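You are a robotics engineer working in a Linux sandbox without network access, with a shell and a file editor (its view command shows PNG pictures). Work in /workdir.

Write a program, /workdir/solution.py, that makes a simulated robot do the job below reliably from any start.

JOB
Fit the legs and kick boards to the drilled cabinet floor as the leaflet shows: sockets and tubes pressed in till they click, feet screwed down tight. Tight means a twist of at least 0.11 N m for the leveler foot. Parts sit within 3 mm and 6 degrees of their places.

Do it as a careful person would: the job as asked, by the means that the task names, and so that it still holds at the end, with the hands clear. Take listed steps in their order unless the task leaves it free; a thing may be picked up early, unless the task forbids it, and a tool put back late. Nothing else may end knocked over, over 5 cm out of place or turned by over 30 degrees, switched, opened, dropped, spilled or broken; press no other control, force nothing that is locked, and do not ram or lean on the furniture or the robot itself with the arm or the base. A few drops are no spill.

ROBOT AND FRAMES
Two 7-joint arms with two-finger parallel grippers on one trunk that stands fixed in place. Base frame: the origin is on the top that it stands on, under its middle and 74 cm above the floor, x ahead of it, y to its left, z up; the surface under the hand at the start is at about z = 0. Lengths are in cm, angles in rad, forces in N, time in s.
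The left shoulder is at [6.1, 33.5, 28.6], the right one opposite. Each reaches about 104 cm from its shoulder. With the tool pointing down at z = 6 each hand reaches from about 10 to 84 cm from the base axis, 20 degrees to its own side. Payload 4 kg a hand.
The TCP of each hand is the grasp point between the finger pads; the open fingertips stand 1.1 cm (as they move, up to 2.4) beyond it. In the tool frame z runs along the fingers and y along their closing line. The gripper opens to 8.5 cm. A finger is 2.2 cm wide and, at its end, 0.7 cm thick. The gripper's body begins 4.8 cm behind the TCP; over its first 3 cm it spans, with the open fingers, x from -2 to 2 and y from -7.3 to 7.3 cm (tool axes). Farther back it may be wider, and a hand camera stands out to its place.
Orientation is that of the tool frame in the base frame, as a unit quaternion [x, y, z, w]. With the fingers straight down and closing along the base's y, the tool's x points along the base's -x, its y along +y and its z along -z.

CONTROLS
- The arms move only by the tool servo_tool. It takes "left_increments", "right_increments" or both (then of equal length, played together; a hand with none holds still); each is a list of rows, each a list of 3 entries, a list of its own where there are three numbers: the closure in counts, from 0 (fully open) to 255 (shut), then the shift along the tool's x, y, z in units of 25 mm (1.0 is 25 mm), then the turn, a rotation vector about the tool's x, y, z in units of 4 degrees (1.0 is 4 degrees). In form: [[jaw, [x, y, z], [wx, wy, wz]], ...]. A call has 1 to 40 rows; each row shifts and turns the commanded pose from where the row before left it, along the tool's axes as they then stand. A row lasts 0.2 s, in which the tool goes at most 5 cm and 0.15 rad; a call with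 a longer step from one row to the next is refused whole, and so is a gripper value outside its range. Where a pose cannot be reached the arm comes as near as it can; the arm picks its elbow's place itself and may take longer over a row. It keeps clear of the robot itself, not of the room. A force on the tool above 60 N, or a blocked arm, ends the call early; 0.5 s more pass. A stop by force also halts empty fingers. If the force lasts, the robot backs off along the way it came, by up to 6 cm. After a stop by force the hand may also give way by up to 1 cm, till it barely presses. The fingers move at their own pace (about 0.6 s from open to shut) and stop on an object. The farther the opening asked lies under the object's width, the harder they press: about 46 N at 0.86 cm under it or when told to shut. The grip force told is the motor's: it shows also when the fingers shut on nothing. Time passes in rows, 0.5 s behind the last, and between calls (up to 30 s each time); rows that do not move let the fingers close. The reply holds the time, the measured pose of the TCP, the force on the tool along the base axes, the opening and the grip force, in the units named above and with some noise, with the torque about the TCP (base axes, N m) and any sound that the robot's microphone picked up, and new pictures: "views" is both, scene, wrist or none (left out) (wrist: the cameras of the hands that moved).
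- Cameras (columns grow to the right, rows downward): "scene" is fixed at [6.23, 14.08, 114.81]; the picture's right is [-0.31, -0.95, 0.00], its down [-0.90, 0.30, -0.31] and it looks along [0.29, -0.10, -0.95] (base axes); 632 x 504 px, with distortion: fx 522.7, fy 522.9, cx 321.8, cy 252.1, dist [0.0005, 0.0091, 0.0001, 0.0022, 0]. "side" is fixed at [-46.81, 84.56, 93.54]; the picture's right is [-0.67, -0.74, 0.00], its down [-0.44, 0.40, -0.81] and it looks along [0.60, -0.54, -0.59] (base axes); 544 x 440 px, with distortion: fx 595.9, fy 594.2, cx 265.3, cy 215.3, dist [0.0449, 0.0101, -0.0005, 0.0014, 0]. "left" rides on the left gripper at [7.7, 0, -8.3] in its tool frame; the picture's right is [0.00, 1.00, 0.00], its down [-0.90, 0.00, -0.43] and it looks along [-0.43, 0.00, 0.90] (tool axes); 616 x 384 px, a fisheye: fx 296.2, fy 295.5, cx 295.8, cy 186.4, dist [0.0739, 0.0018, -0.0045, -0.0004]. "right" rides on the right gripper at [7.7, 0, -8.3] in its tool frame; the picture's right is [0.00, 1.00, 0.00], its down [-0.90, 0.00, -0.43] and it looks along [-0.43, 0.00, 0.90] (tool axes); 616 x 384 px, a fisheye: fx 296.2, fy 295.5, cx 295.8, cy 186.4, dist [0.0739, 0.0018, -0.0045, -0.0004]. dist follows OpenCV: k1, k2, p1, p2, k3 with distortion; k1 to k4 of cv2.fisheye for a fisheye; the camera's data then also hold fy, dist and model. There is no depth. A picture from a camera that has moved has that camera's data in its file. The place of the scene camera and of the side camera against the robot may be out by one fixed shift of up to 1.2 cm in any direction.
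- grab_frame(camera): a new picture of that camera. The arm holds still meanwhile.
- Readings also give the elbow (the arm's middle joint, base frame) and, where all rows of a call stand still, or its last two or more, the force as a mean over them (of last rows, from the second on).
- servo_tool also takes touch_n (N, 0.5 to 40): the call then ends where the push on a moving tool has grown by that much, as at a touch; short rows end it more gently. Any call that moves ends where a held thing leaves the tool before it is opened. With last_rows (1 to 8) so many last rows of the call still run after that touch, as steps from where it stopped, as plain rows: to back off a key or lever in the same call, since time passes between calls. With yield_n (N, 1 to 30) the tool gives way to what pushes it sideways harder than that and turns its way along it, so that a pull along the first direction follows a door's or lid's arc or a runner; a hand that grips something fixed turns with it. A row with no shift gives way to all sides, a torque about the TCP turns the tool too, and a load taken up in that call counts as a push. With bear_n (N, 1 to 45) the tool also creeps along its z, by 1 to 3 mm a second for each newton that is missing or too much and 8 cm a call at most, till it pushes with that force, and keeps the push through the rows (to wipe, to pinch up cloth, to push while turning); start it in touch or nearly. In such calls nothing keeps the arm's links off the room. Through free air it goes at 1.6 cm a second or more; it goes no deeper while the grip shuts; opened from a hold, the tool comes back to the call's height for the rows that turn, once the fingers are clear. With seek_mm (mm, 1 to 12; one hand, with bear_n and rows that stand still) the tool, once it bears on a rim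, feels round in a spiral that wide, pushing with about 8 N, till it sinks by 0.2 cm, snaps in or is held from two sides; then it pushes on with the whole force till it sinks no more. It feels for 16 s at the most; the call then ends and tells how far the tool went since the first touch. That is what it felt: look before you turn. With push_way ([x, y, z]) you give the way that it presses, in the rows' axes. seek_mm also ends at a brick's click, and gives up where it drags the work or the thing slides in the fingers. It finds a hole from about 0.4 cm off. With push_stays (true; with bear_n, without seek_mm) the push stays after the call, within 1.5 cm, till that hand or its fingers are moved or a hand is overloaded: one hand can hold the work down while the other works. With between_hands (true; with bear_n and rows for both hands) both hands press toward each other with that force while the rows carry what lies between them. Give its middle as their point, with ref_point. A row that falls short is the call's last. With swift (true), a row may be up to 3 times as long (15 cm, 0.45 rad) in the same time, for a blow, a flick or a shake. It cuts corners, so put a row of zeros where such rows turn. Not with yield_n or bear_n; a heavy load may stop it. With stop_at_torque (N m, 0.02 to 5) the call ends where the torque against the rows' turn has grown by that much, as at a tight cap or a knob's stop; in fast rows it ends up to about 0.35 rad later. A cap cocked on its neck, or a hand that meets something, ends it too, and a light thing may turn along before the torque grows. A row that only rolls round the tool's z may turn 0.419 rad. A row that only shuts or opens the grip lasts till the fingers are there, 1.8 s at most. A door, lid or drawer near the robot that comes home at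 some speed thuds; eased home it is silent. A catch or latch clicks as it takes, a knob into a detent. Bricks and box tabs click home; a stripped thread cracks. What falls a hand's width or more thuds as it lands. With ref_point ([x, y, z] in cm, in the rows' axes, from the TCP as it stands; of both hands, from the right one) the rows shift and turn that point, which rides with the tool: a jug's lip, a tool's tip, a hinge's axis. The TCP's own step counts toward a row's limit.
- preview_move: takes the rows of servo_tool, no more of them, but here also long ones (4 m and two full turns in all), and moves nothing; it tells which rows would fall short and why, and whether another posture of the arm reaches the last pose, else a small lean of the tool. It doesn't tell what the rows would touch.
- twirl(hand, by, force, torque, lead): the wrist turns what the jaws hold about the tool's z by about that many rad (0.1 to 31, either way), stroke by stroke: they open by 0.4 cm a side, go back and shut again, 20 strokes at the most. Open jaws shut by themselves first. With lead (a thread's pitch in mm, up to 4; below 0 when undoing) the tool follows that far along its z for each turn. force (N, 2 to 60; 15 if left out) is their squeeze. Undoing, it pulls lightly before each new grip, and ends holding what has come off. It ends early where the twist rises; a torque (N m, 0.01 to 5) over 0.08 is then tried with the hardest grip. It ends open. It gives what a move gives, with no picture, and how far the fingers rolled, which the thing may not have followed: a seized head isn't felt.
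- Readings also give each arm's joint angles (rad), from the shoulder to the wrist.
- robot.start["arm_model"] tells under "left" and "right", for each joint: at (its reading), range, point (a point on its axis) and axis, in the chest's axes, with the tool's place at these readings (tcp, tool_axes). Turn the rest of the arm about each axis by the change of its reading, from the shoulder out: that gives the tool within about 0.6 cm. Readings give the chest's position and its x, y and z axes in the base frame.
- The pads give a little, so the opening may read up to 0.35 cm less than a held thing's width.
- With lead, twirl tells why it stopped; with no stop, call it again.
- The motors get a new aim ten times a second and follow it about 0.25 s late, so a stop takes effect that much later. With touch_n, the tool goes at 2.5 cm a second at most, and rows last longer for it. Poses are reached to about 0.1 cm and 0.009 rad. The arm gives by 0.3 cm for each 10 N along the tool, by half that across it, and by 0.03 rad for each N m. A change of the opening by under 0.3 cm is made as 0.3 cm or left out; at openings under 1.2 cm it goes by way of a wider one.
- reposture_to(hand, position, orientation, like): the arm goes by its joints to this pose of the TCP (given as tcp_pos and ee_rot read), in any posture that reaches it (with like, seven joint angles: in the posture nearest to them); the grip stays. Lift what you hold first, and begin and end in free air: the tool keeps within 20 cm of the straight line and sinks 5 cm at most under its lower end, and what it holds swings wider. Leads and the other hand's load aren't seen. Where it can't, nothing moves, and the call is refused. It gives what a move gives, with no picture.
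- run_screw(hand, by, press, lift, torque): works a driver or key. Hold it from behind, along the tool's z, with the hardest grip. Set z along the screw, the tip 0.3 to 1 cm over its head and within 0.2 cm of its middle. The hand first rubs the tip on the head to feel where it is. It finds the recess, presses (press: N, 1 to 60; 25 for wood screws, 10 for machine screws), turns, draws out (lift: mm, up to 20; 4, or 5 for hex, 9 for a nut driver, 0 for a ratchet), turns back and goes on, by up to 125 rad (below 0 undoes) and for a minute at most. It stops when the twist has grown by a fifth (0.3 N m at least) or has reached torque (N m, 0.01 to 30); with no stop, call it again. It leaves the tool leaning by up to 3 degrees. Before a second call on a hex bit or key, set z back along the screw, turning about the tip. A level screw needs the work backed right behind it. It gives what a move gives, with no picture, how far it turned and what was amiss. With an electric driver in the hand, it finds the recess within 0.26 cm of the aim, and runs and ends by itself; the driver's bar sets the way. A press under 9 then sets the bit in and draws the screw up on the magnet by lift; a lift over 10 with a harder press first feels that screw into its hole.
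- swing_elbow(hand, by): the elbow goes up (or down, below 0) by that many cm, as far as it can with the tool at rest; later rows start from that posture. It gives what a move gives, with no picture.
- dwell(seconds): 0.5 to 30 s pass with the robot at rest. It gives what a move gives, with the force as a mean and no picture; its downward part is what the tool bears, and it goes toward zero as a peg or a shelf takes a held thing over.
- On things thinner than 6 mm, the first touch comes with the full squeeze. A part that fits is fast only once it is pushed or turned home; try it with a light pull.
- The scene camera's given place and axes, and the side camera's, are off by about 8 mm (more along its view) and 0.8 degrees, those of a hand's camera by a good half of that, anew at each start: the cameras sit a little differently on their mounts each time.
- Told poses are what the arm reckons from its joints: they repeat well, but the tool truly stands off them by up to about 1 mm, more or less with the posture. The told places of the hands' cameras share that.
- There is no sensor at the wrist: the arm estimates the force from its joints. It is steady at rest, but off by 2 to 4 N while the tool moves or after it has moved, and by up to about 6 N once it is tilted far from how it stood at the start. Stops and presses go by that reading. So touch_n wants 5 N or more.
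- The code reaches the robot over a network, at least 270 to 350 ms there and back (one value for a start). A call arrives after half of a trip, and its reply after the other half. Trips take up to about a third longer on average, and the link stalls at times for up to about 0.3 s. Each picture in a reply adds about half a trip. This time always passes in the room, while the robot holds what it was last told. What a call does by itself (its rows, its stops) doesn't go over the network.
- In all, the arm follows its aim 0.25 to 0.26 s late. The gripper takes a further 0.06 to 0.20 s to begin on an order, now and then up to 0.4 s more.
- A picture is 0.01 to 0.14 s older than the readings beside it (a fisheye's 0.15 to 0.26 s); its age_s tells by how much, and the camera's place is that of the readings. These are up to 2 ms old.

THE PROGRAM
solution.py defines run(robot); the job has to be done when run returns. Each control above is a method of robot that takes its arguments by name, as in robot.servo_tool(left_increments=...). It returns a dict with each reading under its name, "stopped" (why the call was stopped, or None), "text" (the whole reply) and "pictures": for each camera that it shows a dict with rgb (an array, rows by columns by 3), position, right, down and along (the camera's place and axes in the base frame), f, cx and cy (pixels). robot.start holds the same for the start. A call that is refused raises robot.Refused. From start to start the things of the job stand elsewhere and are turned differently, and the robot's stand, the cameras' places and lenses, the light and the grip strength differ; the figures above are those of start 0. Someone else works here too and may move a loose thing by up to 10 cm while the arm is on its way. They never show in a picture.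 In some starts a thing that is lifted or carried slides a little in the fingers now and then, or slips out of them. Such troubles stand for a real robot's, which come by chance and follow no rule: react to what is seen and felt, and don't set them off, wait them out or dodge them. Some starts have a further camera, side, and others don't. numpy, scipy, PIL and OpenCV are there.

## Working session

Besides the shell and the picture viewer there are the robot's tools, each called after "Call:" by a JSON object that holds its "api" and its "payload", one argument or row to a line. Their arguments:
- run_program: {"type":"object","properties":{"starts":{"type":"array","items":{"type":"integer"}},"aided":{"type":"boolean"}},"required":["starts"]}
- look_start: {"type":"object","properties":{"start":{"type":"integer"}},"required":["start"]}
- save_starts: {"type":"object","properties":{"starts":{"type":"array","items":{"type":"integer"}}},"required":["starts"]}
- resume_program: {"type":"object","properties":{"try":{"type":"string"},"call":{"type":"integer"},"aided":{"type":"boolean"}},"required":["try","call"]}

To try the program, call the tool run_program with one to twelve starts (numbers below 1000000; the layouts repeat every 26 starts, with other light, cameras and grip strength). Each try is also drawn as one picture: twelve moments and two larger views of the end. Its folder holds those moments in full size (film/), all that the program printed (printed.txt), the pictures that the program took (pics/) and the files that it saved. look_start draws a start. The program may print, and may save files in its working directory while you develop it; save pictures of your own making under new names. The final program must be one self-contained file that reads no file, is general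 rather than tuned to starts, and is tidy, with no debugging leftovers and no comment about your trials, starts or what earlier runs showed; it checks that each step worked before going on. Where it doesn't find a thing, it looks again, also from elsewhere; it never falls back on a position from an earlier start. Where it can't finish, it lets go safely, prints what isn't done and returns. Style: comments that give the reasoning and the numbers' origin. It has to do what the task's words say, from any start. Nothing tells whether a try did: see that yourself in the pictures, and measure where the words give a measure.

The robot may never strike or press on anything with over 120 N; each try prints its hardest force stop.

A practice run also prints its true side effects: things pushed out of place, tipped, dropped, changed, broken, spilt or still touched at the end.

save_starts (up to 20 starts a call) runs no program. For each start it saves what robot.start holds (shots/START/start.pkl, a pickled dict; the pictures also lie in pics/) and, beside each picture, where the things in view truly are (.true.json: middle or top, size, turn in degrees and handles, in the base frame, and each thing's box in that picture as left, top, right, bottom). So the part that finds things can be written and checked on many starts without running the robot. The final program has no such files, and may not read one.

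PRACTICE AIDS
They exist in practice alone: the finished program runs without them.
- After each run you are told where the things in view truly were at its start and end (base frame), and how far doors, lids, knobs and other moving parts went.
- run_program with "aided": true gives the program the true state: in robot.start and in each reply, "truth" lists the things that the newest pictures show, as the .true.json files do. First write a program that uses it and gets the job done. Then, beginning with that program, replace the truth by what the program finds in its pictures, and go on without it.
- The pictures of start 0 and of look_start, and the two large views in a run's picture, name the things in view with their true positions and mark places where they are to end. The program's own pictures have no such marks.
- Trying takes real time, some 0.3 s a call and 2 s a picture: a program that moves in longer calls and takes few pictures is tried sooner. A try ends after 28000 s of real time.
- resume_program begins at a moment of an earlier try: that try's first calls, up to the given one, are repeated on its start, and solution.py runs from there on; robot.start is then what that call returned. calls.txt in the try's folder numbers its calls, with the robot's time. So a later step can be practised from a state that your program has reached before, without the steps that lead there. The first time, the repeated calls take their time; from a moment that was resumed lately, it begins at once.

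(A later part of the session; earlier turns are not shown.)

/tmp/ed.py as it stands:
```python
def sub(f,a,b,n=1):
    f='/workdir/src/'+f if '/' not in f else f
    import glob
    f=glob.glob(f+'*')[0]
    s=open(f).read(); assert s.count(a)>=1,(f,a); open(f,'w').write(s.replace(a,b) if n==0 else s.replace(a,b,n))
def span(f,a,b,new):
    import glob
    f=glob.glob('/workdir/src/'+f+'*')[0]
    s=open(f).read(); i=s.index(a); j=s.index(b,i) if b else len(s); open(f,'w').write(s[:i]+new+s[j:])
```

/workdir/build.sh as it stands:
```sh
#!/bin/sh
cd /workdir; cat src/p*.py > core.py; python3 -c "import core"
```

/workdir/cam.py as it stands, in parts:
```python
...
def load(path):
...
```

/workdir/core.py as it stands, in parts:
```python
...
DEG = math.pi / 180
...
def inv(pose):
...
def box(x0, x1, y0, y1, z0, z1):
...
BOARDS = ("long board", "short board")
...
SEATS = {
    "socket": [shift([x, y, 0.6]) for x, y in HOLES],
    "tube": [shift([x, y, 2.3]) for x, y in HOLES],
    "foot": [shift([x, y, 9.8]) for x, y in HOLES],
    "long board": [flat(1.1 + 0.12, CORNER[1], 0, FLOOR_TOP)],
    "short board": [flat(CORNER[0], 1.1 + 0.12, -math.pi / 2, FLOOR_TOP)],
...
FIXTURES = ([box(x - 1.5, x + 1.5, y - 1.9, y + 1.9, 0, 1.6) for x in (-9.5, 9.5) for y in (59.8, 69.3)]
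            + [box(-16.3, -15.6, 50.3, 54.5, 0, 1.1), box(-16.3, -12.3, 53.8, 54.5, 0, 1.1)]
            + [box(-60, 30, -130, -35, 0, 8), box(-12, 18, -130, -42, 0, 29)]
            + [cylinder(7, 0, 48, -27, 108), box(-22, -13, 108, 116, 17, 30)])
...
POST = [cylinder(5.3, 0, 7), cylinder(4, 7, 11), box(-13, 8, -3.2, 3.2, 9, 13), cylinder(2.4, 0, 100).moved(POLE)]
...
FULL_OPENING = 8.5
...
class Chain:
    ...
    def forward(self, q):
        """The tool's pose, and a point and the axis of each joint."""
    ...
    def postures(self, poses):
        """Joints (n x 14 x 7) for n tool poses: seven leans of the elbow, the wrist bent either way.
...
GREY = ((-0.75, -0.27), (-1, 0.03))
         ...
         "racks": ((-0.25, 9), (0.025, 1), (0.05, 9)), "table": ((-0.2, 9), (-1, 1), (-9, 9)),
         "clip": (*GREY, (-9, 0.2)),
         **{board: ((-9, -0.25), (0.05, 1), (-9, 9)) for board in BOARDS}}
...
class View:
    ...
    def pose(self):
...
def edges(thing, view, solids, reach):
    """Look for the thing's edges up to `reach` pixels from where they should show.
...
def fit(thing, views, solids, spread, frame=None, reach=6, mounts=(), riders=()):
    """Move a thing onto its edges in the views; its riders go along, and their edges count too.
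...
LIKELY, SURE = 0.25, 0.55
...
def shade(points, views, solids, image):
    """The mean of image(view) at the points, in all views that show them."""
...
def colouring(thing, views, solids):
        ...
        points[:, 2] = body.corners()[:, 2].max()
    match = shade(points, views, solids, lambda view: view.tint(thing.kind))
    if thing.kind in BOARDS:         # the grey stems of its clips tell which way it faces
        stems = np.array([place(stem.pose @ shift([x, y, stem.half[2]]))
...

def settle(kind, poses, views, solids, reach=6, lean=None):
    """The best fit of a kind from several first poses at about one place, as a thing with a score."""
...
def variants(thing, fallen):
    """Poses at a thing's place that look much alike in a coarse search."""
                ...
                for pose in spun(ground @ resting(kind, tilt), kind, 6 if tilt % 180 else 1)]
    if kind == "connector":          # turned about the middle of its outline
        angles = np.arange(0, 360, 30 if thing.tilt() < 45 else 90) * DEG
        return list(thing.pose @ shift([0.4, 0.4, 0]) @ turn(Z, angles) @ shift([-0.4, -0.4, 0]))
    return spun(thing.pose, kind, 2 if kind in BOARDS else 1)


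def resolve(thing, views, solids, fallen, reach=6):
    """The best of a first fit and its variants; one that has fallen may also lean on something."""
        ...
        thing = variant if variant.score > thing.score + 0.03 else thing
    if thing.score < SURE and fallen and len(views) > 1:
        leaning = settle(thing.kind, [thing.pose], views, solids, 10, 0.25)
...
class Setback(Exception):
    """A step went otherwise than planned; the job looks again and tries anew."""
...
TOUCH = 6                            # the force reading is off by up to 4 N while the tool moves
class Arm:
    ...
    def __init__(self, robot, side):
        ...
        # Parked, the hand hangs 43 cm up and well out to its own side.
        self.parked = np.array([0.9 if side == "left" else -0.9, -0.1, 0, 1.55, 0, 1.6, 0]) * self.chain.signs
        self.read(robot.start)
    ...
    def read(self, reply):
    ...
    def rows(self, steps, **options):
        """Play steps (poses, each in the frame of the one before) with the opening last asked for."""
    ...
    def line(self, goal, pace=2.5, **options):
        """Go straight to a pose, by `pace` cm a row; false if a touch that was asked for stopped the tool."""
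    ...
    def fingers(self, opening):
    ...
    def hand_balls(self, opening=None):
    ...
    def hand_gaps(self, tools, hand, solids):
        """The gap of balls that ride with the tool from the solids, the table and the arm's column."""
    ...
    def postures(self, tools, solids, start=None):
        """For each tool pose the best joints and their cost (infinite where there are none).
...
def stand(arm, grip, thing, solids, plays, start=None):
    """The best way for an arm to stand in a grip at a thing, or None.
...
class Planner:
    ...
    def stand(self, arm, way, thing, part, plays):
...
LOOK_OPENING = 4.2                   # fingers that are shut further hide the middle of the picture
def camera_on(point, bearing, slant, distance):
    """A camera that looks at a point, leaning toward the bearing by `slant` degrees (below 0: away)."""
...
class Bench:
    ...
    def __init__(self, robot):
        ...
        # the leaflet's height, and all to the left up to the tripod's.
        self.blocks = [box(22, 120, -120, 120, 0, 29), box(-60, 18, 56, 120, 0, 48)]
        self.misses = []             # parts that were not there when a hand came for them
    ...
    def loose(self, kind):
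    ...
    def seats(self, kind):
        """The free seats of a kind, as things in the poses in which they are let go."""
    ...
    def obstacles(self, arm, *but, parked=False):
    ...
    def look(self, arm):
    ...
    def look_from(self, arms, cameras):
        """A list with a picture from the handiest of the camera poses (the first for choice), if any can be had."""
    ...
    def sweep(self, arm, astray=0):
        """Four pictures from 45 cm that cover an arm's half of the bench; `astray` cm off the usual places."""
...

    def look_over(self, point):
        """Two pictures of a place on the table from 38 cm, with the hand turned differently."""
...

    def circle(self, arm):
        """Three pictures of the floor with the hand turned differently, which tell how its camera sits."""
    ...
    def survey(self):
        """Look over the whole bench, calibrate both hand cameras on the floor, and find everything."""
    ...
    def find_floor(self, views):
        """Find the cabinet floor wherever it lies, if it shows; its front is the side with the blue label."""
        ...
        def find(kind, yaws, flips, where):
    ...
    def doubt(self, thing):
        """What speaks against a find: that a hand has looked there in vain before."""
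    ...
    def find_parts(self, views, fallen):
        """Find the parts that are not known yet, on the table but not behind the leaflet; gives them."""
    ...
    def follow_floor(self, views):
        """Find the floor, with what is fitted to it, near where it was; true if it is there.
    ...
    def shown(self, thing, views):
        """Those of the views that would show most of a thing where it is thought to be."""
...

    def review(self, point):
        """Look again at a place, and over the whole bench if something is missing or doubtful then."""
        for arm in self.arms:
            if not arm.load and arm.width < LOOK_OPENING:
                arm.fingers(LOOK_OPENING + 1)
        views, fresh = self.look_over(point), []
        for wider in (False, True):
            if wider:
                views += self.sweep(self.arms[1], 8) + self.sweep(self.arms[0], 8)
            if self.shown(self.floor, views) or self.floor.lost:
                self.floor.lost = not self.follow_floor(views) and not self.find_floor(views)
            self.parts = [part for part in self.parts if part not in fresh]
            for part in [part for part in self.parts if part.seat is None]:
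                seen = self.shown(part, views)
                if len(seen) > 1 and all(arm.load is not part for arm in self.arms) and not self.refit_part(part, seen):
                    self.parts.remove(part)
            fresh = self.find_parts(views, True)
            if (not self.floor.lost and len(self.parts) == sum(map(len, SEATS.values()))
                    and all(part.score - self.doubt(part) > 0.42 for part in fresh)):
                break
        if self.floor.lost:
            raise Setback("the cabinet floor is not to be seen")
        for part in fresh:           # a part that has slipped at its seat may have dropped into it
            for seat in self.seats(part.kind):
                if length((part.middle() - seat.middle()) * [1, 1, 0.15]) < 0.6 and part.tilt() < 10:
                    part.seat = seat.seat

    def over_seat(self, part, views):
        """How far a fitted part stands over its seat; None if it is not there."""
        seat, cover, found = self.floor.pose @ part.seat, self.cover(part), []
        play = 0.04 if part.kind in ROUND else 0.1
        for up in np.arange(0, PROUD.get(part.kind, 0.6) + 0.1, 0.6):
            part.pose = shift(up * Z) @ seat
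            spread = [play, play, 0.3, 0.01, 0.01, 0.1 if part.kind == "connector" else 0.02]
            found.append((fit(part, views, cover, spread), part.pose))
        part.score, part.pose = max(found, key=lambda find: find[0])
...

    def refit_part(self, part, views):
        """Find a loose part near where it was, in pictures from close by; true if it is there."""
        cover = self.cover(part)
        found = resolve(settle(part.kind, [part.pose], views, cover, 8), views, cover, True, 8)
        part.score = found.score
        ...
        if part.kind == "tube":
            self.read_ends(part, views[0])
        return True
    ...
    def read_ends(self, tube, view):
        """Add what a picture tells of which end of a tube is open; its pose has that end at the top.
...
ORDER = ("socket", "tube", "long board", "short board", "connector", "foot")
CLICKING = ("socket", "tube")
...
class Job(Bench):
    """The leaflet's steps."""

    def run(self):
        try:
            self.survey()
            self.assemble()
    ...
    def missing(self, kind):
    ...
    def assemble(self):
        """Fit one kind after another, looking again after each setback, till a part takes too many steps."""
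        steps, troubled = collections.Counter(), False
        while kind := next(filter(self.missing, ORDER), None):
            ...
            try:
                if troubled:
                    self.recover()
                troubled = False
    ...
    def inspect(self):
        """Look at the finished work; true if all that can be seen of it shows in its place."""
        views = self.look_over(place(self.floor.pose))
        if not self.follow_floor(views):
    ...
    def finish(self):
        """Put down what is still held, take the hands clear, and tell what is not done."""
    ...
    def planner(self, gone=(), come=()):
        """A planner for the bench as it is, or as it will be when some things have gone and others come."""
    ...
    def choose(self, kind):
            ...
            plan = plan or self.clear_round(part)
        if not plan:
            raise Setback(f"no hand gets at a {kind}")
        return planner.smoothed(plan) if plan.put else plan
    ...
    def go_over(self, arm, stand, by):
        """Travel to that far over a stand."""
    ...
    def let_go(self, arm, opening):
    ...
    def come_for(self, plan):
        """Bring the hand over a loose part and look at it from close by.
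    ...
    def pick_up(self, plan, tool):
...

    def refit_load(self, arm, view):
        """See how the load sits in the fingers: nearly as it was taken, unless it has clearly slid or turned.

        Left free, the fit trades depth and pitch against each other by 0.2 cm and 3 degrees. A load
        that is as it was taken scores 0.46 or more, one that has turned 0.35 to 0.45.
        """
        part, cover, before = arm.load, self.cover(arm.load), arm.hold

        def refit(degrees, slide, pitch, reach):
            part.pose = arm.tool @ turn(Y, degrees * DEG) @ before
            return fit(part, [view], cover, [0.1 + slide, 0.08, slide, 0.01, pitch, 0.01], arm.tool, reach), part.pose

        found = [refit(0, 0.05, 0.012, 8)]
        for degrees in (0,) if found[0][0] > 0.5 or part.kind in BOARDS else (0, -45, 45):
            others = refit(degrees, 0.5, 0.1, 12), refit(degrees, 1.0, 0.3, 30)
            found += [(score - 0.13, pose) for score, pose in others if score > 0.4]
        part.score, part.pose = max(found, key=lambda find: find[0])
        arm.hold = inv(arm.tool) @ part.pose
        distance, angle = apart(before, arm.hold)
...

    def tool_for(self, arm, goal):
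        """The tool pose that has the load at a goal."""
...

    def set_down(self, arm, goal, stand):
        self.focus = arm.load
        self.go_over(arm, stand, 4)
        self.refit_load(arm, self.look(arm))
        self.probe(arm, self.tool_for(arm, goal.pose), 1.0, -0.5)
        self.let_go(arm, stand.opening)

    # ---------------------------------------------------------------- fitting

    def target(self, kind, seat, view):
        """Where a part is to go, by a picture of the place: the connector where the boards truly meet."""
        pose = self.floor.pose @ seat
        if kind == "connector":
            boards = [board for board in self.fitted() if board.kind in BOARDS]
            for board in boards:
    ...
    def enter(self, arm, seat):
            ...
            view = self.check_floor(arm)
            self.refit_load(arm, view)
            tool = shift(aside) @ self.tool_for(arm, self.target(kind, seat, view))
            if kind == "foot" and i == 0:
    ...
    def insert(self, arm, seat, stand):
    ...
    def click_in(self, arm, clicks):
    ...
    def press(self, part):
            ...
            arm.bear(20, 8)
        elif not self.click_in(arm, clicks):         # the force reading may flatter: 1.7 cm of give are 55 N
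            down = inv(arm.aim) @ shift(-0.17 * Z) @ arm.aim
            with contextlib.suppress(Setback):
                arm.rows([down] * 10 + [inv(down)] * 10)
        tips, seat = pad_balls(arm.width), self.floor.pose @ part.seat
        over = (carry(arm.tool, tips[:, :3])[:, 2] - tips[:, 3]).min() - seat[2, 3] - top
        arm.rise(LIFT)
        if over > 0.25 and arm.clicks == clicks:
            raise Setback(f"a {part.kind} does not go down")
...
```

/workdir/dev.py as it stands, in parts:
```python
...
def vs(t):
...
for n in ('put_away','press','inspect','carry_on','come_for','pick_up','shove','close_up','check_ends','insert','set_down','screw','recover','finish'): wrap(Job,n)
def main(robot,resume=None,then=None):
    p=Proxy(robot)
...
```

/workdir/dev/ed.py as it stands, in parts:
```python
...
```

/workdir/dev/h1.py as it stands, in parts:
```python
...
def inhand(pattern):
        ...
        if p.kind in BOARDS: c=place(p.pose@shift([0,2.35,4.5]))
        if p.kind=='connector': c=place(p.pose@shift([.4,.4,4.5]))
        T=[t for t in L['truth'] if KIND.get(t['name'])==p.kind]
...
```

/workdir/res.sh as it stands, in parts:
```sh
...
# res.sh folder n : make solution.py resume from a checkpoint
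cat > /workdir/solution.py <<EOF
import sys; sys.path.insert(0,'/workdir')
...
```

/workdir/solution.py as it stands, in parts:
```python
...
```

```bash
cd /workdir && cat > /tmp/e.py <<'EOF'
exec(open('/workdir/dev/ed.py').read())
sub('p4','[0.9 if side == "left" else -0.9,','[0.7 if side == "left" else -0.7,')
sub('p6','box(-60, 18, 56, 120, 0, 48)','box(-60, 17, 55, 120, 0, 48)')
span('p6','    def look_over(self, point):','    def circle(','''    def look_over(self, point, distance, but=None):
        """Three pictures of a place from different sides, for choice with the fingers straight down."""
        views, cover = [], self.cover(but, self.floor, self.racks) + POST
        for bearing in (0, 120, 240):
            cameras = [camera_on(point, (bearing + more) * DEG, slant, distance + back) for back in (0, 6, 12)
                       for slant in (-25, -35, -12) for more in (0, 20, -20, 40, -40)]
            cameras.sort(key=lambda camera: any(solid.hides(place(camera), point[None])[0] for solid in cover))
            views += self.look_from(self.arms, cameras)
        return views

''')
EOF
python3 /tmp/e.py; ./build.sh; cat > /tmp/t14.py <<'EOF'
import sys; sys.path.insert(0,'/workdir')
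from devlib import *
job,views,tr=offline(0)
arm=job.arms[0]; solids=job.obstacles(arm,parked=True)
print(arm.hand_gaps(arm.chain.forward(arm.parked[None])[0],arm.hand_balls(),solids))
solids=[s.moved(flat(37,-48,0)) for s in FIXTURES]
print(arm.hand_gaps(arm.chain.forward(arm.parked[None])[0],arm.hand_balls(),solids))
EOF
python3 /tmp/t14.py; cat /tmp/t5.py | head -30
```

```text
[3.]
[3.]
import sys; sys.path.insert(0,'/workdir')
from devlib import *
ims=[]
for run,k in (('019_start11',22),('019_start23',47),('019_start23',83),('019_start23',84)):
    job,v,truth=load_look(run,k); arm=v.arm; p=arm.load
    if p is None: print('no load',run,k); continue
    cover=job.cover(p); before=arm.hold; mid=p.middle()
    res=[]
    for deg,sl,pi,re in ((0,.05,.012,8),(0,.5,.1,12),(0,1,.3,30),(-45,.5,.1,12),(-45,1,.3,30),(45,.5,.1,12),(45,1,.3,30)):
        t=Thing(p.kind,arm.tool@turn(Y,deg*DEG)@before); s=fit(t,[v],cover,[.1+sl,.08,sl,.01,pi,.01],arm.tool,re)
        res.append((s,t)); h=inv(arm.tool)@t.pose@inv(before)
        print(run,k,deg,sl,'%.2f'%s,(t.middle()-mid)@arm.tool[:3,:3],Rotation.from_matrix(h[:3,:3]).as_rotvec()[1].round(2)/DEG//1)
    ims+=[draw(v,[res[0][1]],cover,zoom=mid,size=80,sc=2),draw(v,[max(res,key=lambda r:r[0])[1]],cover,zoom=mid,size=80,sc=2)]
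grid(ims,4)
```

```bash
cd /workdir && cat > dev/h2.py <<'EOF'
# in-hand hypotheses on all looks -> v/inhand.pkl
import sys; sys.path.insert(0,'/workdir'); sys.path.insert(0,'/workdir/dev')
from h1 import *
out=[]
for pat in sys.argv[1:]:
  for run,k,p,arm,t,d in inhand(pat):
    job,v,truth=load_look(run,k); arm=v.arm; p=arm.load
    cover=job.cover(p); before=arm.hold; res=[]
    for deg,sl,pi,re in ((0,.05,.012,8),(0,.5,.012,12),(0,1,.012,25),(0,.5,.1,12),(0,1,.3,30),(-25,.5,.1,12),(25,.5,.1,12),(-50,1,.2,20),(50,1,.2,20)):
        u=Thing(p.kind,arm.tool@turn(Y,deg*DEG)@before); s=fit(u,[v],cover,[.1+sl,.08,sl,.01,pi,.01],arm.tool,re)
        N=len(edges(u,v,cover,3).miss); c=u.middle()
        if p.kind in BOARDS: c=place(u.pose@shift([0,2.35,4.5]))
        if p.kind=='connector': c=place(u.pose@shift([.4,.4,4.5]))
        res.append((s,N,length(c-t['centre']),abs(u.tilt()-t['tilt']),*apart(before,inv(arm.tool)@u.pose)))
    out.append((run,k,p.kind,np.array(res)))
pickle.dump(out,open('v/inhand.pkl','wb')); print(len(out))
EOF
time python3 dev/h2.py '016_*' '019_*'
```

```text
352
real	1m16.809s
user	1m13.701s
sys	0m0.998s
```

```bash
cd /workdir && cat > /tmp/t15.py <<'EOF'
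import pickle,numpy as np,collections
np.set_printoptions(precision=2,suppress=True,linewidth=170)
D=pickle.load(open('v/inhand.pkl','rb'))
for kind in ('socket','tube','long board','short board','connector','foot'):
    R=np.array([r for _,_,k,r in D if k==kind]); ok=(R[:,0,2]<.25)&(R[:,0,3]<3)
    print(kind,len(R),ok.sum(),'share0 pct',np.percentile(R[ok,0,0],[0,5,50]),'N',np.percentile(R[ok,0,1],[0,50]))
for run,k,kind,r in D:
    m=(r[:,0]*(r[:,1]+5)-.3*r[:,1]); b=m.argmax()
    bad0=r[0,2]>.3 or r[0,3]>4; badb=r[b,2]>.35 or r[b,3]>5
    if bad0 or (badb and m[b]>m[0]*1.15): print(run[2:],k,kind[:6],'h0 sh %.2f m %.0f err %.1f %.0f'%(r[0,0],m[0],r[0,2],r[0,3]),'| tr sh %.2f m %.0f err %.1f'%(r[1:3][m[1:3].argmax(),0],m[1:3].max(),r[1:3][m[1:3].argmax(),2]),'| best',b,'sh %.2f m %.0f err %.1f %.0f'%(r[b,0],m[b],r[b,2],r[b,3]))
EOF
python3 /tmp/t15.py
```

```text
socket 111 79 share0 pct [0.55 0.59 0.67] N [69. 75.]
tube 116 87 share0 pct [0.26 0.46 0.67] N [25. 63.]
long board 15 14 share0 pct [0.55 0.61 0.72] N [11. 41.]
short board 16 15 share0 pct [0.62 0.63 0.71] N [46. 69.]
connector 40 19 share0 pct [0.21 0.23 0.57] N [24. 72.]
foot 54 39 share0 pct [0.51 0.55 0.64] N [33. 38.]
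6_start1 31 tube h0 sh 0.63 m 17 err 0.1 1 | tr sh 0.70 m 21 err 0.2 | best 5 sh 0.67 m 22 err 0.7 9
6_start11 44 tube h0 sh 0.73 m 23 err 0.2 180 | tr sh 0.78 m 25 err 0.3 | best 4 sh 0.79 m 27 err 0.3 177
6_start11 45 tube h0 sh 0.32 m 2 err 1.9 6 | tr sh 0.33 m 3 err 2.0 | best 6 sh 0.39 m 7 err 2.3 13
6_start11 46 tube h0 sh 0.28 m 0 err 1.8 7 | tr sh 0.36 m 5 err 2.3 | best 2 sh 0.36 m 5 err 2.3 6
6_start11 47 tube h0 sh 0.19 m -4 err 1.8 178 | tr sh 0.30 m 2 err 2.5 | best 3 sh 0.48 m 10 err 1.2 175
6_start11 48 tube h0 sh 0.23 m -2 err 1.3 2 | tr sh 0.33 m 3 err 0.6 | best 4 sh 0.73 m 19 err 0.3 0
6_start11 49 tube h0 sh 0.21 m -2 err 1.3 1 | tr sh 0.34 m 3 err 0.6 | best 7 sh 0.70 m 15 err 0.6 5
6_start11 50 tube h0 sh 0.10 m -7 err 1.3 2 | tr sh 0.32 m 3 err 0.5 | best 4 sh 0.34 m 3 err 0.7 6
6_start11 52 tube h0 sh 0.48 m 10 err 1.2 178 | tr sh 0.50 m 11 err 1.2 | best 4 sh 0.55 m 14 err 1.0 171
6_start11 53 tube h0 sh 0.39 m 6 err 1.3 178 | tr sh 0.72 m 24 err 0.2 | best 4 sh 0.72 m 24 err 0.2 176
6_start11 77 tube h0 sh 0.51 m 13 err 0.3 3 | tr sh 0.52 m 14 err 0.4 | best 2 sh 0.52 m 14 err 0.4 3
6_start11 79 tube h0 sh 0.48 m 12 err 0.3 4 | tr sh 0.48 m 12 err 0.3 | best 2 sh 0.48 m 12 err 0.3 4
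6_start11 80 tube h0 sh 0.47 m 11 err 0.4 4 | tr sh 0.48 m 11 err 0.4 | best 2 sh 0.48 m 11 err 0.4 4
6_start11 81 tube h0 sh 0.50 m 12 err 0.4 4 | tr sh 0.50 m 12 err 0.4 | best 4 sh 0.52 m 13 err 0.4 0
6_start11 82 tube h0 sh 0.52 m 14 err 0.4 4 | tr sh 0.53 m 15 err 0.3 | best 1 sh 0.53 m 15 err 0.3 4
6_start11 83 tube h0 sh 0.47 m 10 err 0.3 4 | tr sh 0.48 m 11 err 0.4 | best 3 sh 0.49 m 11 err 0.4 2
6_start11 84 tube h0 sh 0.48 m 11 err 0.4 4 | tr sh 0.48 m 11 err 0.4 | best 3 sh 0.50 m 12 err 0.4 1
6_start11 85 tube h0 sh 0.46 m 10 err 0.4 4 | tr sh 0.46 m 10 err 0.4 | best 3 sh 0.47 m 10 err 0.4 3
6_start11 86 tube h0 sh 0.50 m 12 err 0.4 4 | tr sh 0.49 m 12 err 0.7 | best 1 sh 0.49 m 12 err 0.7 4
6_start11 87 tube h0 sh 0.47 m 10 err 0.4 5 | tr sh 0.43 m 8 err 0.6 | best 0 sh 0.47 m 10 err 0.4 5
6_start11 88 tube h0 sh 0.52 m 14 err 0.4 4 | tr sh 0.50 m 13 err 0.7 | best 0 sh 0.52 m 14 err 0.4 4
6_start11 89 tube h0 sh 0.56 m 15 err 0.3 4 | tr sh 0.57 m 16 err 0.3 | best 4 sh 0.68 m 21 err 0.2 5
6_start14 57 tube h0 sh 0.61 m 17 err 0.1 1 | tr sh 0.72 m 23 err 0.1 | best 5 sh 0.64 m 23 err 0.5 9
6_start18 46 tube h0 sh 0.26 m -2 err 0.2 2 | tr sh 0.33 m 4 err 0.1 | best 4 sh 0.34 m 5 err 1.7 3
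6_start18 48 tube h0 sh 0.56 m 15 err 0.4 0 | tr sh 0.69 m 21 err 0.2 | best 2 sh 0.69 m 21 err 0.2 0
6_start18 49 tube h0 sh 0.50 m 11 err 0.4 0 | tr sh 0.69 m 21 err 0.2 | best 2 sh 0.69 m 21 err 0.2 0
6_start18 60 connec h0 sh 0.49 m 17 err 0.2 0 | tr sh 0.54 m 20 err 0.4 | best 1 sh 0.54 m 20 err 0.4 0
6_start18 64 foot h0 sh 0.51 m 10 err 0.2 2 | tr sh 0.52 m 11 err 0.2 | best 5 sh 0.63 m 14 err 0.4 23
6_start21 46 long b h0 sh 0.72 m 18 err 0.4 0 | tr sh 0.80 m 23 err 0.2 | best 4 sh 0.81 m 23 err 0.2 1
6_start21 53 connec h0 sh 0.61 m 29 err 0.4 1 | tr sh 0.65 m 32 err 0.1 | best 3 sh 0.65 m 32 err 0.2 0
6_start21 64 foot h0 sh 0.35 m 3 err 0.7 50 | tr sh 0.38 m 4 err 0.6 | best 8 sh 0.45 m 9 err 1.3 24
6_start21 65 foot h0 sh 0.44 m 7 err 0.8 51 | tr sh 0.45 m 7 err 0.7 | best 2 sh 0.45 m 7 err 0.7 50
6_start21 66 foot h0 sh 0.43 m 6 err 0.9 49 | tr sh 0.44 m 6 err 0.8 | best 4 sh 0.47 m 8 err 1.0 29
6_start21 67 foot h0 sh 0.41 m 6 err 0.8 51 | tr sh 0.42 m 6 err 0.8 | best 6 sh 0.46 m 9 err 0.8 35
6_start21 68 foot h0 sh 0.45 m 7 err 0.8 51 | tr sh 0.45 m 7 err 0.8 | best 3 sh 0.45 m 7 err 0.8 50
6_start21 69 foot h0 sh 0.41 m 5 err 0.8 51 | tr sh 0.41 m 6 err 0.8 | best 2 sh 0.41 m 6 err 0.8 51
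6_start21 70 foot h0 sh 0.41 m 6 err 0.9 51 | tr sh 0.45 m 7 err 0.9 | best 4 sh 0.50 m 9 err 1.0 31
6_start23 55 short  h0 sh 0.24 m -2 err 0.6 0 | tr sh 0.32 m 3 err 0.3 | best 2 sh 0.32 m 3 err 0.3 0
6_start3 44 tube h0 sh 0.49 m 12 err 0.1 0 | tr sh 0.60 m 17 err 0.2 | best 4 sh 0.65 m 19 err 0.2 5
6_start3 49 tube h0 sh 0.62 m 17 err 0.2 1 | tr sh 0.65 m 19 err 0.2 | best 5 sh 0.68 m 23 err 0.7 10
9_start11 22 socket h0 sh 0.19 m -7 err 1.2 27 | tr sh 0.39 m 9 err 0.3 | best 4 sh 0.70 m 36 err 0.2 3
9_start11 51 tube h0 sh 0.68 m 27 err 0.1 1 | tr sh 0.75 m 33 err 0.4 | best 2 sh 0.75 m 33 err 0.4 0
9_start11 56 tube h0 sh 0.75 m 41 err 0.3 0 | tr sh 0.80 m 46 err 0.1 | best 4 sh 0.80 m 46 err 0.1 1
9_start11 65 connec h0 sh 0.28 m -1 err 0.1 1 | tr sh 0.30 m 1 err 0.8 | best 8 sh 0.50 m 21 err 2.9 51
9_start11 66 connec h0 sh 0.22 m -6 err 2.2 51 | tr sh 0.22 m -6 err 3.2 | best 4 sh 0.38 m 8 err 2.2 50
9_start11 67 connec h0 sh 0.39 m 8 err 4.5 2 | tr sh 0.41 m 8 err 4.3 | best 2 sh 0.41 m 8 err 4.3 2
9_start11 68 connec h0 sh 0.43 m 10 err 4.4 2 | tr sh 0.43 m 11 err 4.4 | best 4 sh 0.45 m 12 err 3.7 2
9_start11 69 connec h0 sh 0.42 m 10 err 4.4 2 | tr sh 0.42 m 10 err 4.4 | best 0 sh 0.42 m 10 err 4.4 2
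9_start11 70 connec h0 sh 0.42 m 10 err 4.4 1 | tr sh 0.42 m 10 err 4.4 | best 3 sh 0.43 m 11 err 4.4 2
9_start11 71 connec h0 sh 0.40 m 9 err 4.4 1 | tr sh 0.40 m 9 err 4.4 | best 5 sh 0.40 m 9 err 3.9 24
9_start11 72 connec h0 sh 0.40 m 8 err 4.4 2 | tr sh 0.40 m 8 err 4.0 | best 5 sh 0.44 m 12 err 3.9 23
9_start11 73 connec h0 sh 0.41 m 9 err 4.4 2 | tr sh 0.41 m 9 err 4.4 | best 5 sh 0.41 m 10 err 3.8 25
9_start11 74 connec h0 sh 0.39 m 8 err 4.4 2 | tr sh 0.40 m 9 err 3.9 | best 5 sh 0.42 m 10 err 3.9 24
9_start11 75 connec h0 sh 0.42 m 10 err 4.4 2 | tr sh 0.42 m 10 err 4.4 | best 4 sh 0.45 m 12 err 4.3 3
9_start11 76 connec h0 sh 0.39 m 8 err 4.4 2 | tr sh 0.40 m 9 err 3.7 | best 5 sh 0.41 m 10 err 3.9 24
9_start11 77 connec h0 sh 0.39 m 8 err 4.3 2 | tr sh 0.39 m 8 err 4.3 | best 5 sh 0.41 m 10 err 3.9 26
9_start11 78 connec h0 sh 0.40 m 9 err 4.3 3 | tr sh 0.44 m 11 err 3.8 | best 5 sh 0.44 m 12 err 3.8 21
9_start11 79 connec h0 sh 0.39 m 7 err 4.3 2 | tr sh 0.40 m 8 err 3.9 | best 5 sh 0.39 m 9 err 3.9 24
9_start14 65 socket h0 sh 0.15 m -11 err 0.6 77 | tr sh 0.23 m -5 err 2.1 | best 4 sh 0.28 m -0 err 0.3 51
9_start14 66 socket h0 sh 0.16 m -11 err 0.5 77 | tr sh 0.25 m -3 err 2.1 | best 4 sh 0.27 m -1 err 0.1 51
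9_start14 67 socket h0 sh 0.15 m -11 err 0.5 76 | tr sh 0.25 m -3 err 2.0 | best 2 sh 0.25 m -3 err 2.0 75
9_start14 68 socket h0 sh 0.17 m -9 err 0.5 75 | tr sh 0.25 m -3 err 2.1 | best 2 sh 0.25 m -3 err 2.1 75
9_start14 69 socket h0 sh 0.17 m -9 err 0.5 77 | tr sh 0.23 m -4 err 2.1 | best 7 sh 0.24 m -2 err 1.6 31
9_start14 70 socket h0 sh 0.19 m -8 err 0.6 76 | tr sh 0.28 m -1 err 1.6 | best 4 sh 0.30 m 2 err 0.5 41
9_start14 71 socket h0 sh 0.19 m -8 err 0.6 76 | tr sh 0.25 m -2 err 2.0 | best 4 sh 0.24 m -2 err 0.3 45
9_start14 72 socket h0 sh 0.20 m -7 err 0.6 76 | tr sh 0.25 m -2 err 2.1 | best 7 sh 0.30 m 2 err 1.5 28
9_start14 73 socket h0 sh 0.20 m -7 err 0.6 76 | tr sh 0.24 m -3 err 2.1 | best 4 sh 0.28 m 0 err 0.4 47
9_start14 74 socket h0 sh 0.18 m -9 err 0.6 76 | tr sh 0.24 m -4 err 2.1 | best 4 sh 0.27 m -0 err 0.3 44
9_start14 75 socket h0 sh 0.21 m -6 err 0.6 76 | tr sh 0.27 m -1 err 2.1 | best 4 sh 0.26 m -1 err 0.4 45
9_start14 76 socket h0 sh 0.22 m -5 err 0.6 75 | tr sh 0.26 m -2 err 2.0 | best 4 sh 0.29 m 1 err 0.4 45
9_start14 77 socket h0 sh 0.20 m -7 err 0.6 75 | tr sh 0.24 m -3 err 2.2 | best 4 sh 0.30 m 1 err 0.4 45
9_start14 78 socket h0 sh 0.21 m -6 err 0.6 75 | tr sh 0.21 m -6 err 0.6 | best 4 sh 0.24 m -4 err 0.4 47
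9_start14 79 socket h0 sh 0.22 m -5 err 0.6 75 | tr sh 0.23 m -4 err 1.6 | best 7 sh 0.24 m -3 err 1.8 19
9_start14 80 socket h0 sh 0.21 m -6 err 0.6 75 | tr sh 0.26 m -2 err 2.0 | best 4 sh 0.30 m 1 err 0.3 46
9_start14 81 socket h0 sh 0.20 m -7 err 0.6 74 | tr sh 0.26 m -2 err 2.1 | best 4 sh 0.26 m -1 err 0.4 45
9_start14 82 socket h0 sh 0.21 m -6 err 0.6 75 | tr sh 0.27 m -1 err 2.0 | best 2 sh 0.27 m -1 err 2.0 74
9_start14 83 socket h0 sh 0.20 m -7 err 0.6 75 | tr sh 0.27 m -1 err 2.2 | best 2 sh 0.27 m -1 err 2.2 74
9_start14 84 socket h0 sh 0.21 m -6 err 0.6 75 | tr sh 0.26 m -2 err 1.9 | best 4 sh 0.30 m 1 err 0.2 47
9_start14 85 socket h0 sh 0.19 m -8 err 0.6 75 | tr sh 0.26 m -2 err 2.2 | best 4 sh 0.26 m -1 err 0.4 43
9_start14 86 socket h0 sh 0.20 m -7 err 0.6 74 | tr sh 0.26 m -2 err 2.0 | best 2 sh 0.26 m -2 err 2.0 73
9_start14 87 socket h0 sh 0.19 m -7 err 0.5 74 | tr sh 0.25 m -3 err 2.1 | best 4 sh 0.25 m -2 err 1.5 69
9_start14 88 socket h0 sh 0.20 m -7 err 0.6 74 | tr sh 0.27 m -1 err 2.1 | best 2 sh 0.27 m -1 err 2.1 74
9_start14 89 socket h0 sh 0.20 m -7 err 0.6 74 | tr sh 0.23 m -4 err 2.0 | best 4 sh 0.33 m 4 err 0.4 45
9_start14 90 socket h0 sh 0.18 m -9 err 0.6 74 | tr sh 0.27 m -1 err 2.0 | best 7 sh 0.29 m 1 err 1.4 28
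9_start14 91 socket h0 sh 0.18 m -9 err 0.6 74 | tr sh 0.25 m -3 err 2.1 | best 8 sh 0.30 m 1 err 1.7 25
9_start14 92 socket h0 sh 0.33 m 5 err 2.3 79 | tr sh 0.42 m 12 err 1.6 | best 2 sh 0.42 m 12 err 1.6 79
9_start21 15 socket h0 sh 0.57 m 21 err 0.4 0 | tr sh 0.69 m 31 err 0.1 | best 4 sh 0.70 m 31 err 0.1 1
9_start21 39 tube h0 sh 0.53 m 13 err 0.2 2 | tr sh 0.74 m 25 err 0.3 | best 5 sh 0.75 m 28 err 0.8 6
9_start21 71 connec h0 sh 0.23 m -4 err 0.2 1 | tr sh 0.27 m -1 err 0.1 | best 6 sh 0.46 m 15 err 2.2 28
9_start21 72 connec h0 sh 0.27 m -1 err 0.3 1 | tr sh 0.32 m 4 err 0.1 | best 6 sh 0.48 m 16 err 2.5 28
9_start21 73 connec h0 sh 0.30 m 1 err 0.2 1 | tr sh 0.32 m 3 err 0.1 | best 6 sh 0.45 m 13 err 2.4 28
9_start21 74 connec h0 sh 0.34 m 5 err 4.5 29 | tr sh 0.32 m 3 err 5.2 | best 0 sh 0.34 m 5 err 4.5 29
9_start21 79 connec h0 sh 0.57 m 9 err 0.1 0 | tr sh 0.58 m 10 err 0.2 | best 4 sh 0.67 m 20 err 0.8 22
9_start21 80 connec h0 sh 0.59 m 10 err 0.1 0 | tr sh 0.59 m 10 err 0.1 | best 7 sh 0.69 m 21 err 0.9 21
9_start21 81 connec h0 sh 0.57 m 10 err 0.1 0 | tr sh 0.58 m 10 err 0.1 | best 4 sh 0.70 m 21 err 0.8 21
9_start21 82 connec h0 sh 0.57 m 10 err 0.0 0 | tr sh 0.58 m 10 err 0.0 | best 6 sh 0.66 m 24 err 0.6 20
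9_start21 83 connec h0 sh 0.56 m 10 err 0.1 0 | tr sh 0.56 m 9 err 0.1 | best 4 sh 0.70 m 21 err 0.9 21
9_start21 84 connec h0 sh 0.65 m 19 err 0.8 23 | tr sh 0.67 m 20 err 0.8 | best 4 sh 0.67 m 20 err 0.8 22
9_start21 89 connec h0 sh 0.35 m 4 err 0.1 180 | tr sh 0.37 m 5 err 0.1 | best 4 sh 0.44 m 12 err 0.9 174
9_start21 91 connec h0 sh 0.56 m 22 err 0.0 179 | tr sh 0.56 m 21 err 0.1 | best 0 sh 0.56 m 22 err 0.0 179
9_start21 92 connec h0 sh 0.61 m 26 err 0.0 179 | tr sh 0.62 m 26 err 0.0 | best 4 sh 0.62 m 26 err 0.0 179
9_start23 47 foot h0 sh 0.57 m 13 err 0.1 1 | tr sh 0.61 m 14 err 0.2 | best 4 sh 0.71 m 17 err 0.3 24
9_start23 48 foot h0 sh 0.72 m 17 err 0.4 24 | tr sh 0.73 m 18 err 0.4 | best 2 sh 0.73 m 18 err 0.4 24
9_start23 62 connec h0 sh 0.24 m -4 err 0.1 1 | tr sh 0.26 m -2 err 1.7 | best 6 sh 0.44 m 14 err 2.5 28
9_start23 63 connec h0 sh 0.21 m -6 err 0.1 1 | tr sh 0.53 m 18 err 0.7 | best 2 sh 0.53 m 18 err 0.7 0
9_start23 69 foot h0 sh 0.55 m 12 err 0.1 1 | tr sh 0.56 m 13 err 0.2 | best 4 sh 0.66 m 15 err 0.4 26
9_start23 83 foot h0 sh 0.37 m 5 err 0.7 1 | tr sh 0.61 m 14 err 0.1 | best 4 sh 0.77 m 18 err 0.2 20
9_start23 84 foot h0 sh 0.56 m 11 err 0.2 20 | tr sh 0.55 m 11 err 0.2 | best 4 sh 0.61 m 14 err 0.2 15
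9_start23 117 foot h0 sh 0.47 m 9 err 0.7 177 | tr sh 0.62 m 15 err 1.5 | best 2 sh 0.62 m 15 err 1.5 176
9_start23 118 foot h0 sh 0.45 m 8 err 0.8 178 | tr sh 0.62 m 15 err 1.7 | best 4 sh 0.63 m 16 err 1.6 176
9_start23 124 foot h0 sh 0.47 m 8 err 0.9 180 | tr sh 0.52 m 11 err 1.8 | best 4 sh 0.65 m 16 err 1.7 176
9_start24 36 tube h0 sh 0.69 m 34 err 0.3 0 | tr sh 0.71 m 36 err 0.1 | best 4 sh 0.71 m 36 err 0.1 0
9_start5 41 tube h0 sh 0.56 m 9 err 0.3 1 | tr sh 0.72 m 19 err 0.1 | best 4 sh 0.74 m 20 err 0.2 1
9_start5 46 tube h0 sh 0.54 m 19 err 0.4 1 | tr sh 0.78 m 31 err 0.3 | best 4 sh 0.78 m 31 err 0.3 1
```

```bash
cd /workdir && cat > /tmp/e.py <<'EOF'
exec(open('/workdir/dev/ed.py').read())
# ---- in-hand check
span('p7','    def refit_load(','    def tool_for(','''    def refit_load(self, arm, view):
        """See how the load sits in the fingers: as it was taken, unless it has clearly slid. False if in doubt.

        Left free, the fit trades depth and pitch against each other by 0.2 cm and 3 degrees, so the freer
        fits have handicaps. A load that is rightly known scores 0.46 or more.
        """
        part, cover, found = arm.load, self.cover(arm.load), []
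        for slide, pitch, reach, handicap in ((0.05, 0.012, 8, 0), (0.5, 0.012, 12, 0.1), (1.0, 0.012, 25, 0.1),
                                              (0.5, 0.1, 12, 0.2)):
            trial = Thing(part.kind, part.pose)
            trial.score = fit(trial, [view], cover, [0.1 + slide, 0.08, slide, 0.01, pitch, 0.01], arm.tool, reach)
            if length(trial.middle() - part.middle()) < 0.9:
                found.append((trial.score - handicap, trial))
        best = max(found, key=lambda find: find[0], default=(0, Thing(part.kind, part.pose)))[1]
        part.score, part.pose, arm.hold = best.score, best.pose, inv(arm.tool) @ best.pose
        return part.score > 0.45

''')
span('p7','    def set_down(','    # ---------------------------------------------------------------- fitting','''    def set_down(self, arm, goal, stand):
        """Lower the load till it touches and let go; if that is not where it should, it has to be found anew."""
        part = self.focus = arm.load
        self.go_over(arm, stand, 4)
        known = self.refit_load(arm, self.look(arm))
        tool = self.tool_for(arm, goal.pose)
        if arm.line(shift(Z) @ tool, 0.5, touch_n=TOUCH + 4):
            arm.line(shift(-1.5 * Z) @ tool, 0.15, touch_n=TOUCH)
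        part.lost = not known or abs(arm.tool[2, 3] - tool[2, 3]) > 0.5
        self.let_go(arm, stand.opening if known else FULL_OPENING)
        if part.lost:
            raise Setback(f"a {part.kind} has been set down by feel")

''')
sub('p7','''            self.refit_load(arm, view)
            tool = shift(aside)''','''            if not self.refit_load(arm, view) and self.steps < 6:     # in the end a try is better than none
                arm.load.offered = 2
                raise Setback(f"a {kind} does not show in the fingers as it was taken")
            tool = shift(aside)''')
span('p7','        steps, troubled = collections.Counter(), False','            try:\n                if troubled','''        counts, troubled = collections.Counter(), False
        while kind := next(filter(self.missing, ORDER), None):
            self.steps = counts[kind, self.missing(kind)] = counts[kind, self.missing(kind)] + 1
            if self.steps > 16:
                raise Setback(f"a {kind} cannot be fitted")
''')
sub('p7','''    """The leaflet's steps."""

''','''    """The leaflet's steps."""

    steps = 0                        # how many have gone into fitting the present part

''')
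sub('p7','''        if not plan:
            raise Setback(f"no hand gets at a {kind}")''','''        if not plan:                 # it may not be there, or not as it seems
            for part in parts:
                self.focus, part.lost = part, True
                self.misses.append(part)
            raise Setback(f"no hand gets at a {kind}")''')
sub('p7','''        elif not self.click_in(arm, clicks):         # the force reading may flatter: 1.7 cm of give are 55 N
            down = inv(arm.aim) @ shift(-0.17 * Z) @ arm.aim
            with contextlib.suppress(Setback):
                arm.rows([down] * 10 + [inv(down)] * 10)
''','''        elif not self.click_in(arm, clicks):         # the force reading may flatter: 1.5 cm of give are 50 N
            down = inv(arm.aim) @ shift(-0.15 * Z) @ arm.aim
            with contextlib.suppress(Setback):
                arm.rows([down] * 10 + [inv(down)] * 10)
        part.home = arm.clicks > clicks and part.kind in CLICKING
''')
sub('p7','if over > 0.25 and arm.clicks == clicks:','if over > 0.25 and not part.home:')
sub('p7','views = self.look_over(place(self.floor.pose))','views = self.look_over(place(self.floor.pose) + 6 * Z, 36)')
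# ---- review
span('p6','    def review(self, point):','    def over_seat(','''    def review(self, point):
        """Look again at a place, and over the whole bench while something is missing."""
        for arm in self.arms:
            if not arm.load and arm.width < LOOK_OPENING:
                arm.fingers(LOOK_OPENING + 1)
        views = self.look_over(point * [1, 1, 0] + 2 * Z, 36)
        for wider in (False, True, False, True, False):
            if wider:
                views += self.sweep(self.arms[1], 8) + self.sweep(self.arms[0], 8)
            if self.shown(self.floor, views) or self.floor.lost:
                self.floor.lost = not self.follow_floor(views) and not self.find_floor(views)
            for part in [part for part in self.parts if part.seat is None]:
                seen = self.shown(part, views)
                if len(seen) > 1 and all(arm.load is not part for arm in self.arms) and not self.refit_part(part, seen):
                    self.parts.remove(part)
            for part in self.find_parts(views, True):
                views += self.study(part)
            if not self.floor.lost and len(self.parts) == sum(map(len, SEATS.values())):
                break
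        if self.floor.lost:
            raise Setback("the cabinet floor is not to be seen")

    def study(self, part):
        """Look at a new find from close by, to tell how it lies or that it is none; gives the pictures."""
        views = self.look_over(part.middle(), 30 if part.kind in BOARDS else 22, part)
        if views and not self.refit_part(part, views, True):
            self.parts.remove(part)
            self.misses.append(part)
            return views
        for seat in self.seats(part.kind):       # a part that has slipped at its seat may have dropped into it
            if length((part.middle() - seat.middle()) * [1, 1, 0.15]) < 0.6 and part.tilt() < 10:
                part.seat = seat.seat
        return views

''')
sub('p6','''    def refit_part(self, part, views):''','''    def refit_part(self, part, views, anew=False):''')
sub('p6','''views, cover, True, 8)''','''views, cover, True, 8, anew)''')
sub('p6','''            self.read_ends(part, views[0])''','''            for view in views[:3]:
                self.read_ends(part, view)''')
# ---- vision
span('p3','    if kind == "connector":          # turned about','    return spun(thing.pose','''    if kind == "connector":          # turned about the middle of its outline, or about its core
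        angles = np.arange(0, 360, 30 if thing.tilt() < 45 else 90) * DEG
        return [*(thing.pose @ shift([0.4, 0.4, 0]) @ turn(Z, angles) @ shift([-0.4, -0.4, 0])),
                *(thing.pose @ turn(Z, np.arange(1, 4) * math.pi / 2))]
''')
span('p3','def resolve(','    if thing.score < SURE and fallen','''def resolve(thing, views, solids, fallen, reach=6, anew=False):
    """The best of a first fit and its variants; one that has fallen may also lean on something."""
    for _ in range(2 if thing.kind == "connector" else thing.score < SURE or anew):      # which is nearly square
        variant = settle(thing.kind, variants(thing, fallen), views, solids, reach)
        thing = variant if variant.score > thing.score + 0.03 else thing
''')
sub('p3','''         "clip": (*GREY, (-9, 0.2)),''','''         "clip": (*GREY, (-9, 0.2)), "grey": (*GREY, (-9, 9)),''')
sub('p3','''    match = shade(points, views, solids, lambda view: view.tint(thing.kind))
''','''
    def tint(view):                  # from close by, the hand's own shadow upsets the lightness
        near = length(place(view.pose) - thing.middle()) < 25 and thing.kind not in BOARDS
        return view.tint("grey" if near else thing.kind)

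    match = shade(points, views, solids, tint)
''')
EOF
python3 /tmp/e.py; ./build.sh; python3 - <<'EOF'
s=open('/workdir/dev.py').read()
s=s.replace("def main(robot","""wrap(Job,'study',after=lambda j,r,x,p:log('studied',len(r),'kept' if p in j.parts else 'REJECTED',vs(p),'first: '+x),before=lambda j,p:vs(p))
def let_fall(job,arm):
    log('DROP',arm.load.kind,'from',arm.load.middle())
    arm.opening=min(arm.width+2.5,8.5); load,arm.load=arm.load,None
    arm.rows([np.eye(4)]*3); arm.load=load; arm.fingers(0)
def drops(kinds,then=True):
    def go(job):
        job.survey(); dice=np.random.default_rng(int(abs(job.arms[0].robot.start['left_tcp_pos'][0])*100))
        for kind in kinds:
            checkpoint(job,'drop',kind)
            try:
                P=job.planner(); parts=job.loose(kind); plans=[p for p in (P.best(u,u,[u],False) for u in parts) if p]
                if not plans: log('NO PICK',kind); continue
                plan=plans[dice.integers(len(plans))]; tool=job.come_for(plan)
                if tool is None: continue
                job.pick_up(plan,tool); arm=plan.arm
                if dice.random()<.6:
                    way=(place(job.floor.pose)+dice.uniform(-15,15,3)-place(arm.tool))*[1,1,0]*dice.uniform(.3,1)
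                    q=arm.postures(np.array([shift(way+2*Z)@arm.tool]),job.obstacles(arm))
                    if np.isfinite(q[1][0]) and arm.hand_gaps(np.array([shift(way+2*Z)@arm.tool]),arm.hand_balls(),job.obstacles(arm))[0]>2 and gaps((arm.load.points()+way+2*Z)[None],0,job.obstacles(arm))[0]>2: job.go(arm,q[0][0])
                let_fall(job,arm)
            except Setback as e:
                try: job.recover()
                except Setback as e: pass
        if then: 
            try: job.assemble()
            except Setback as e: print('gave up',e)
        job.finish()
    return go
def main(robot""")
open('/workdir/dev.py','w').write(s)
open('/workdir/solution.py','w').write('''import sys; sys.path.insert(0,'/workdir')
import dev, core
def run(robot): dev.main(robot,then=dev.drops(['socket','foot','tube','connector','socket','foot','short board','socket','foot','tube','long board','socket','foot'],False))
''')
EOF
grep -n "wrap(Job,'refit_part'" dev.py | cut -c1-200
```

```text
76:wrap(Job,'refit_part',after=lambda j,r,x,p,*a:log('part',vs(p),'moved',p.middle()-x),before=lambda j,p,*a:p.middle(),quiet=True)
```

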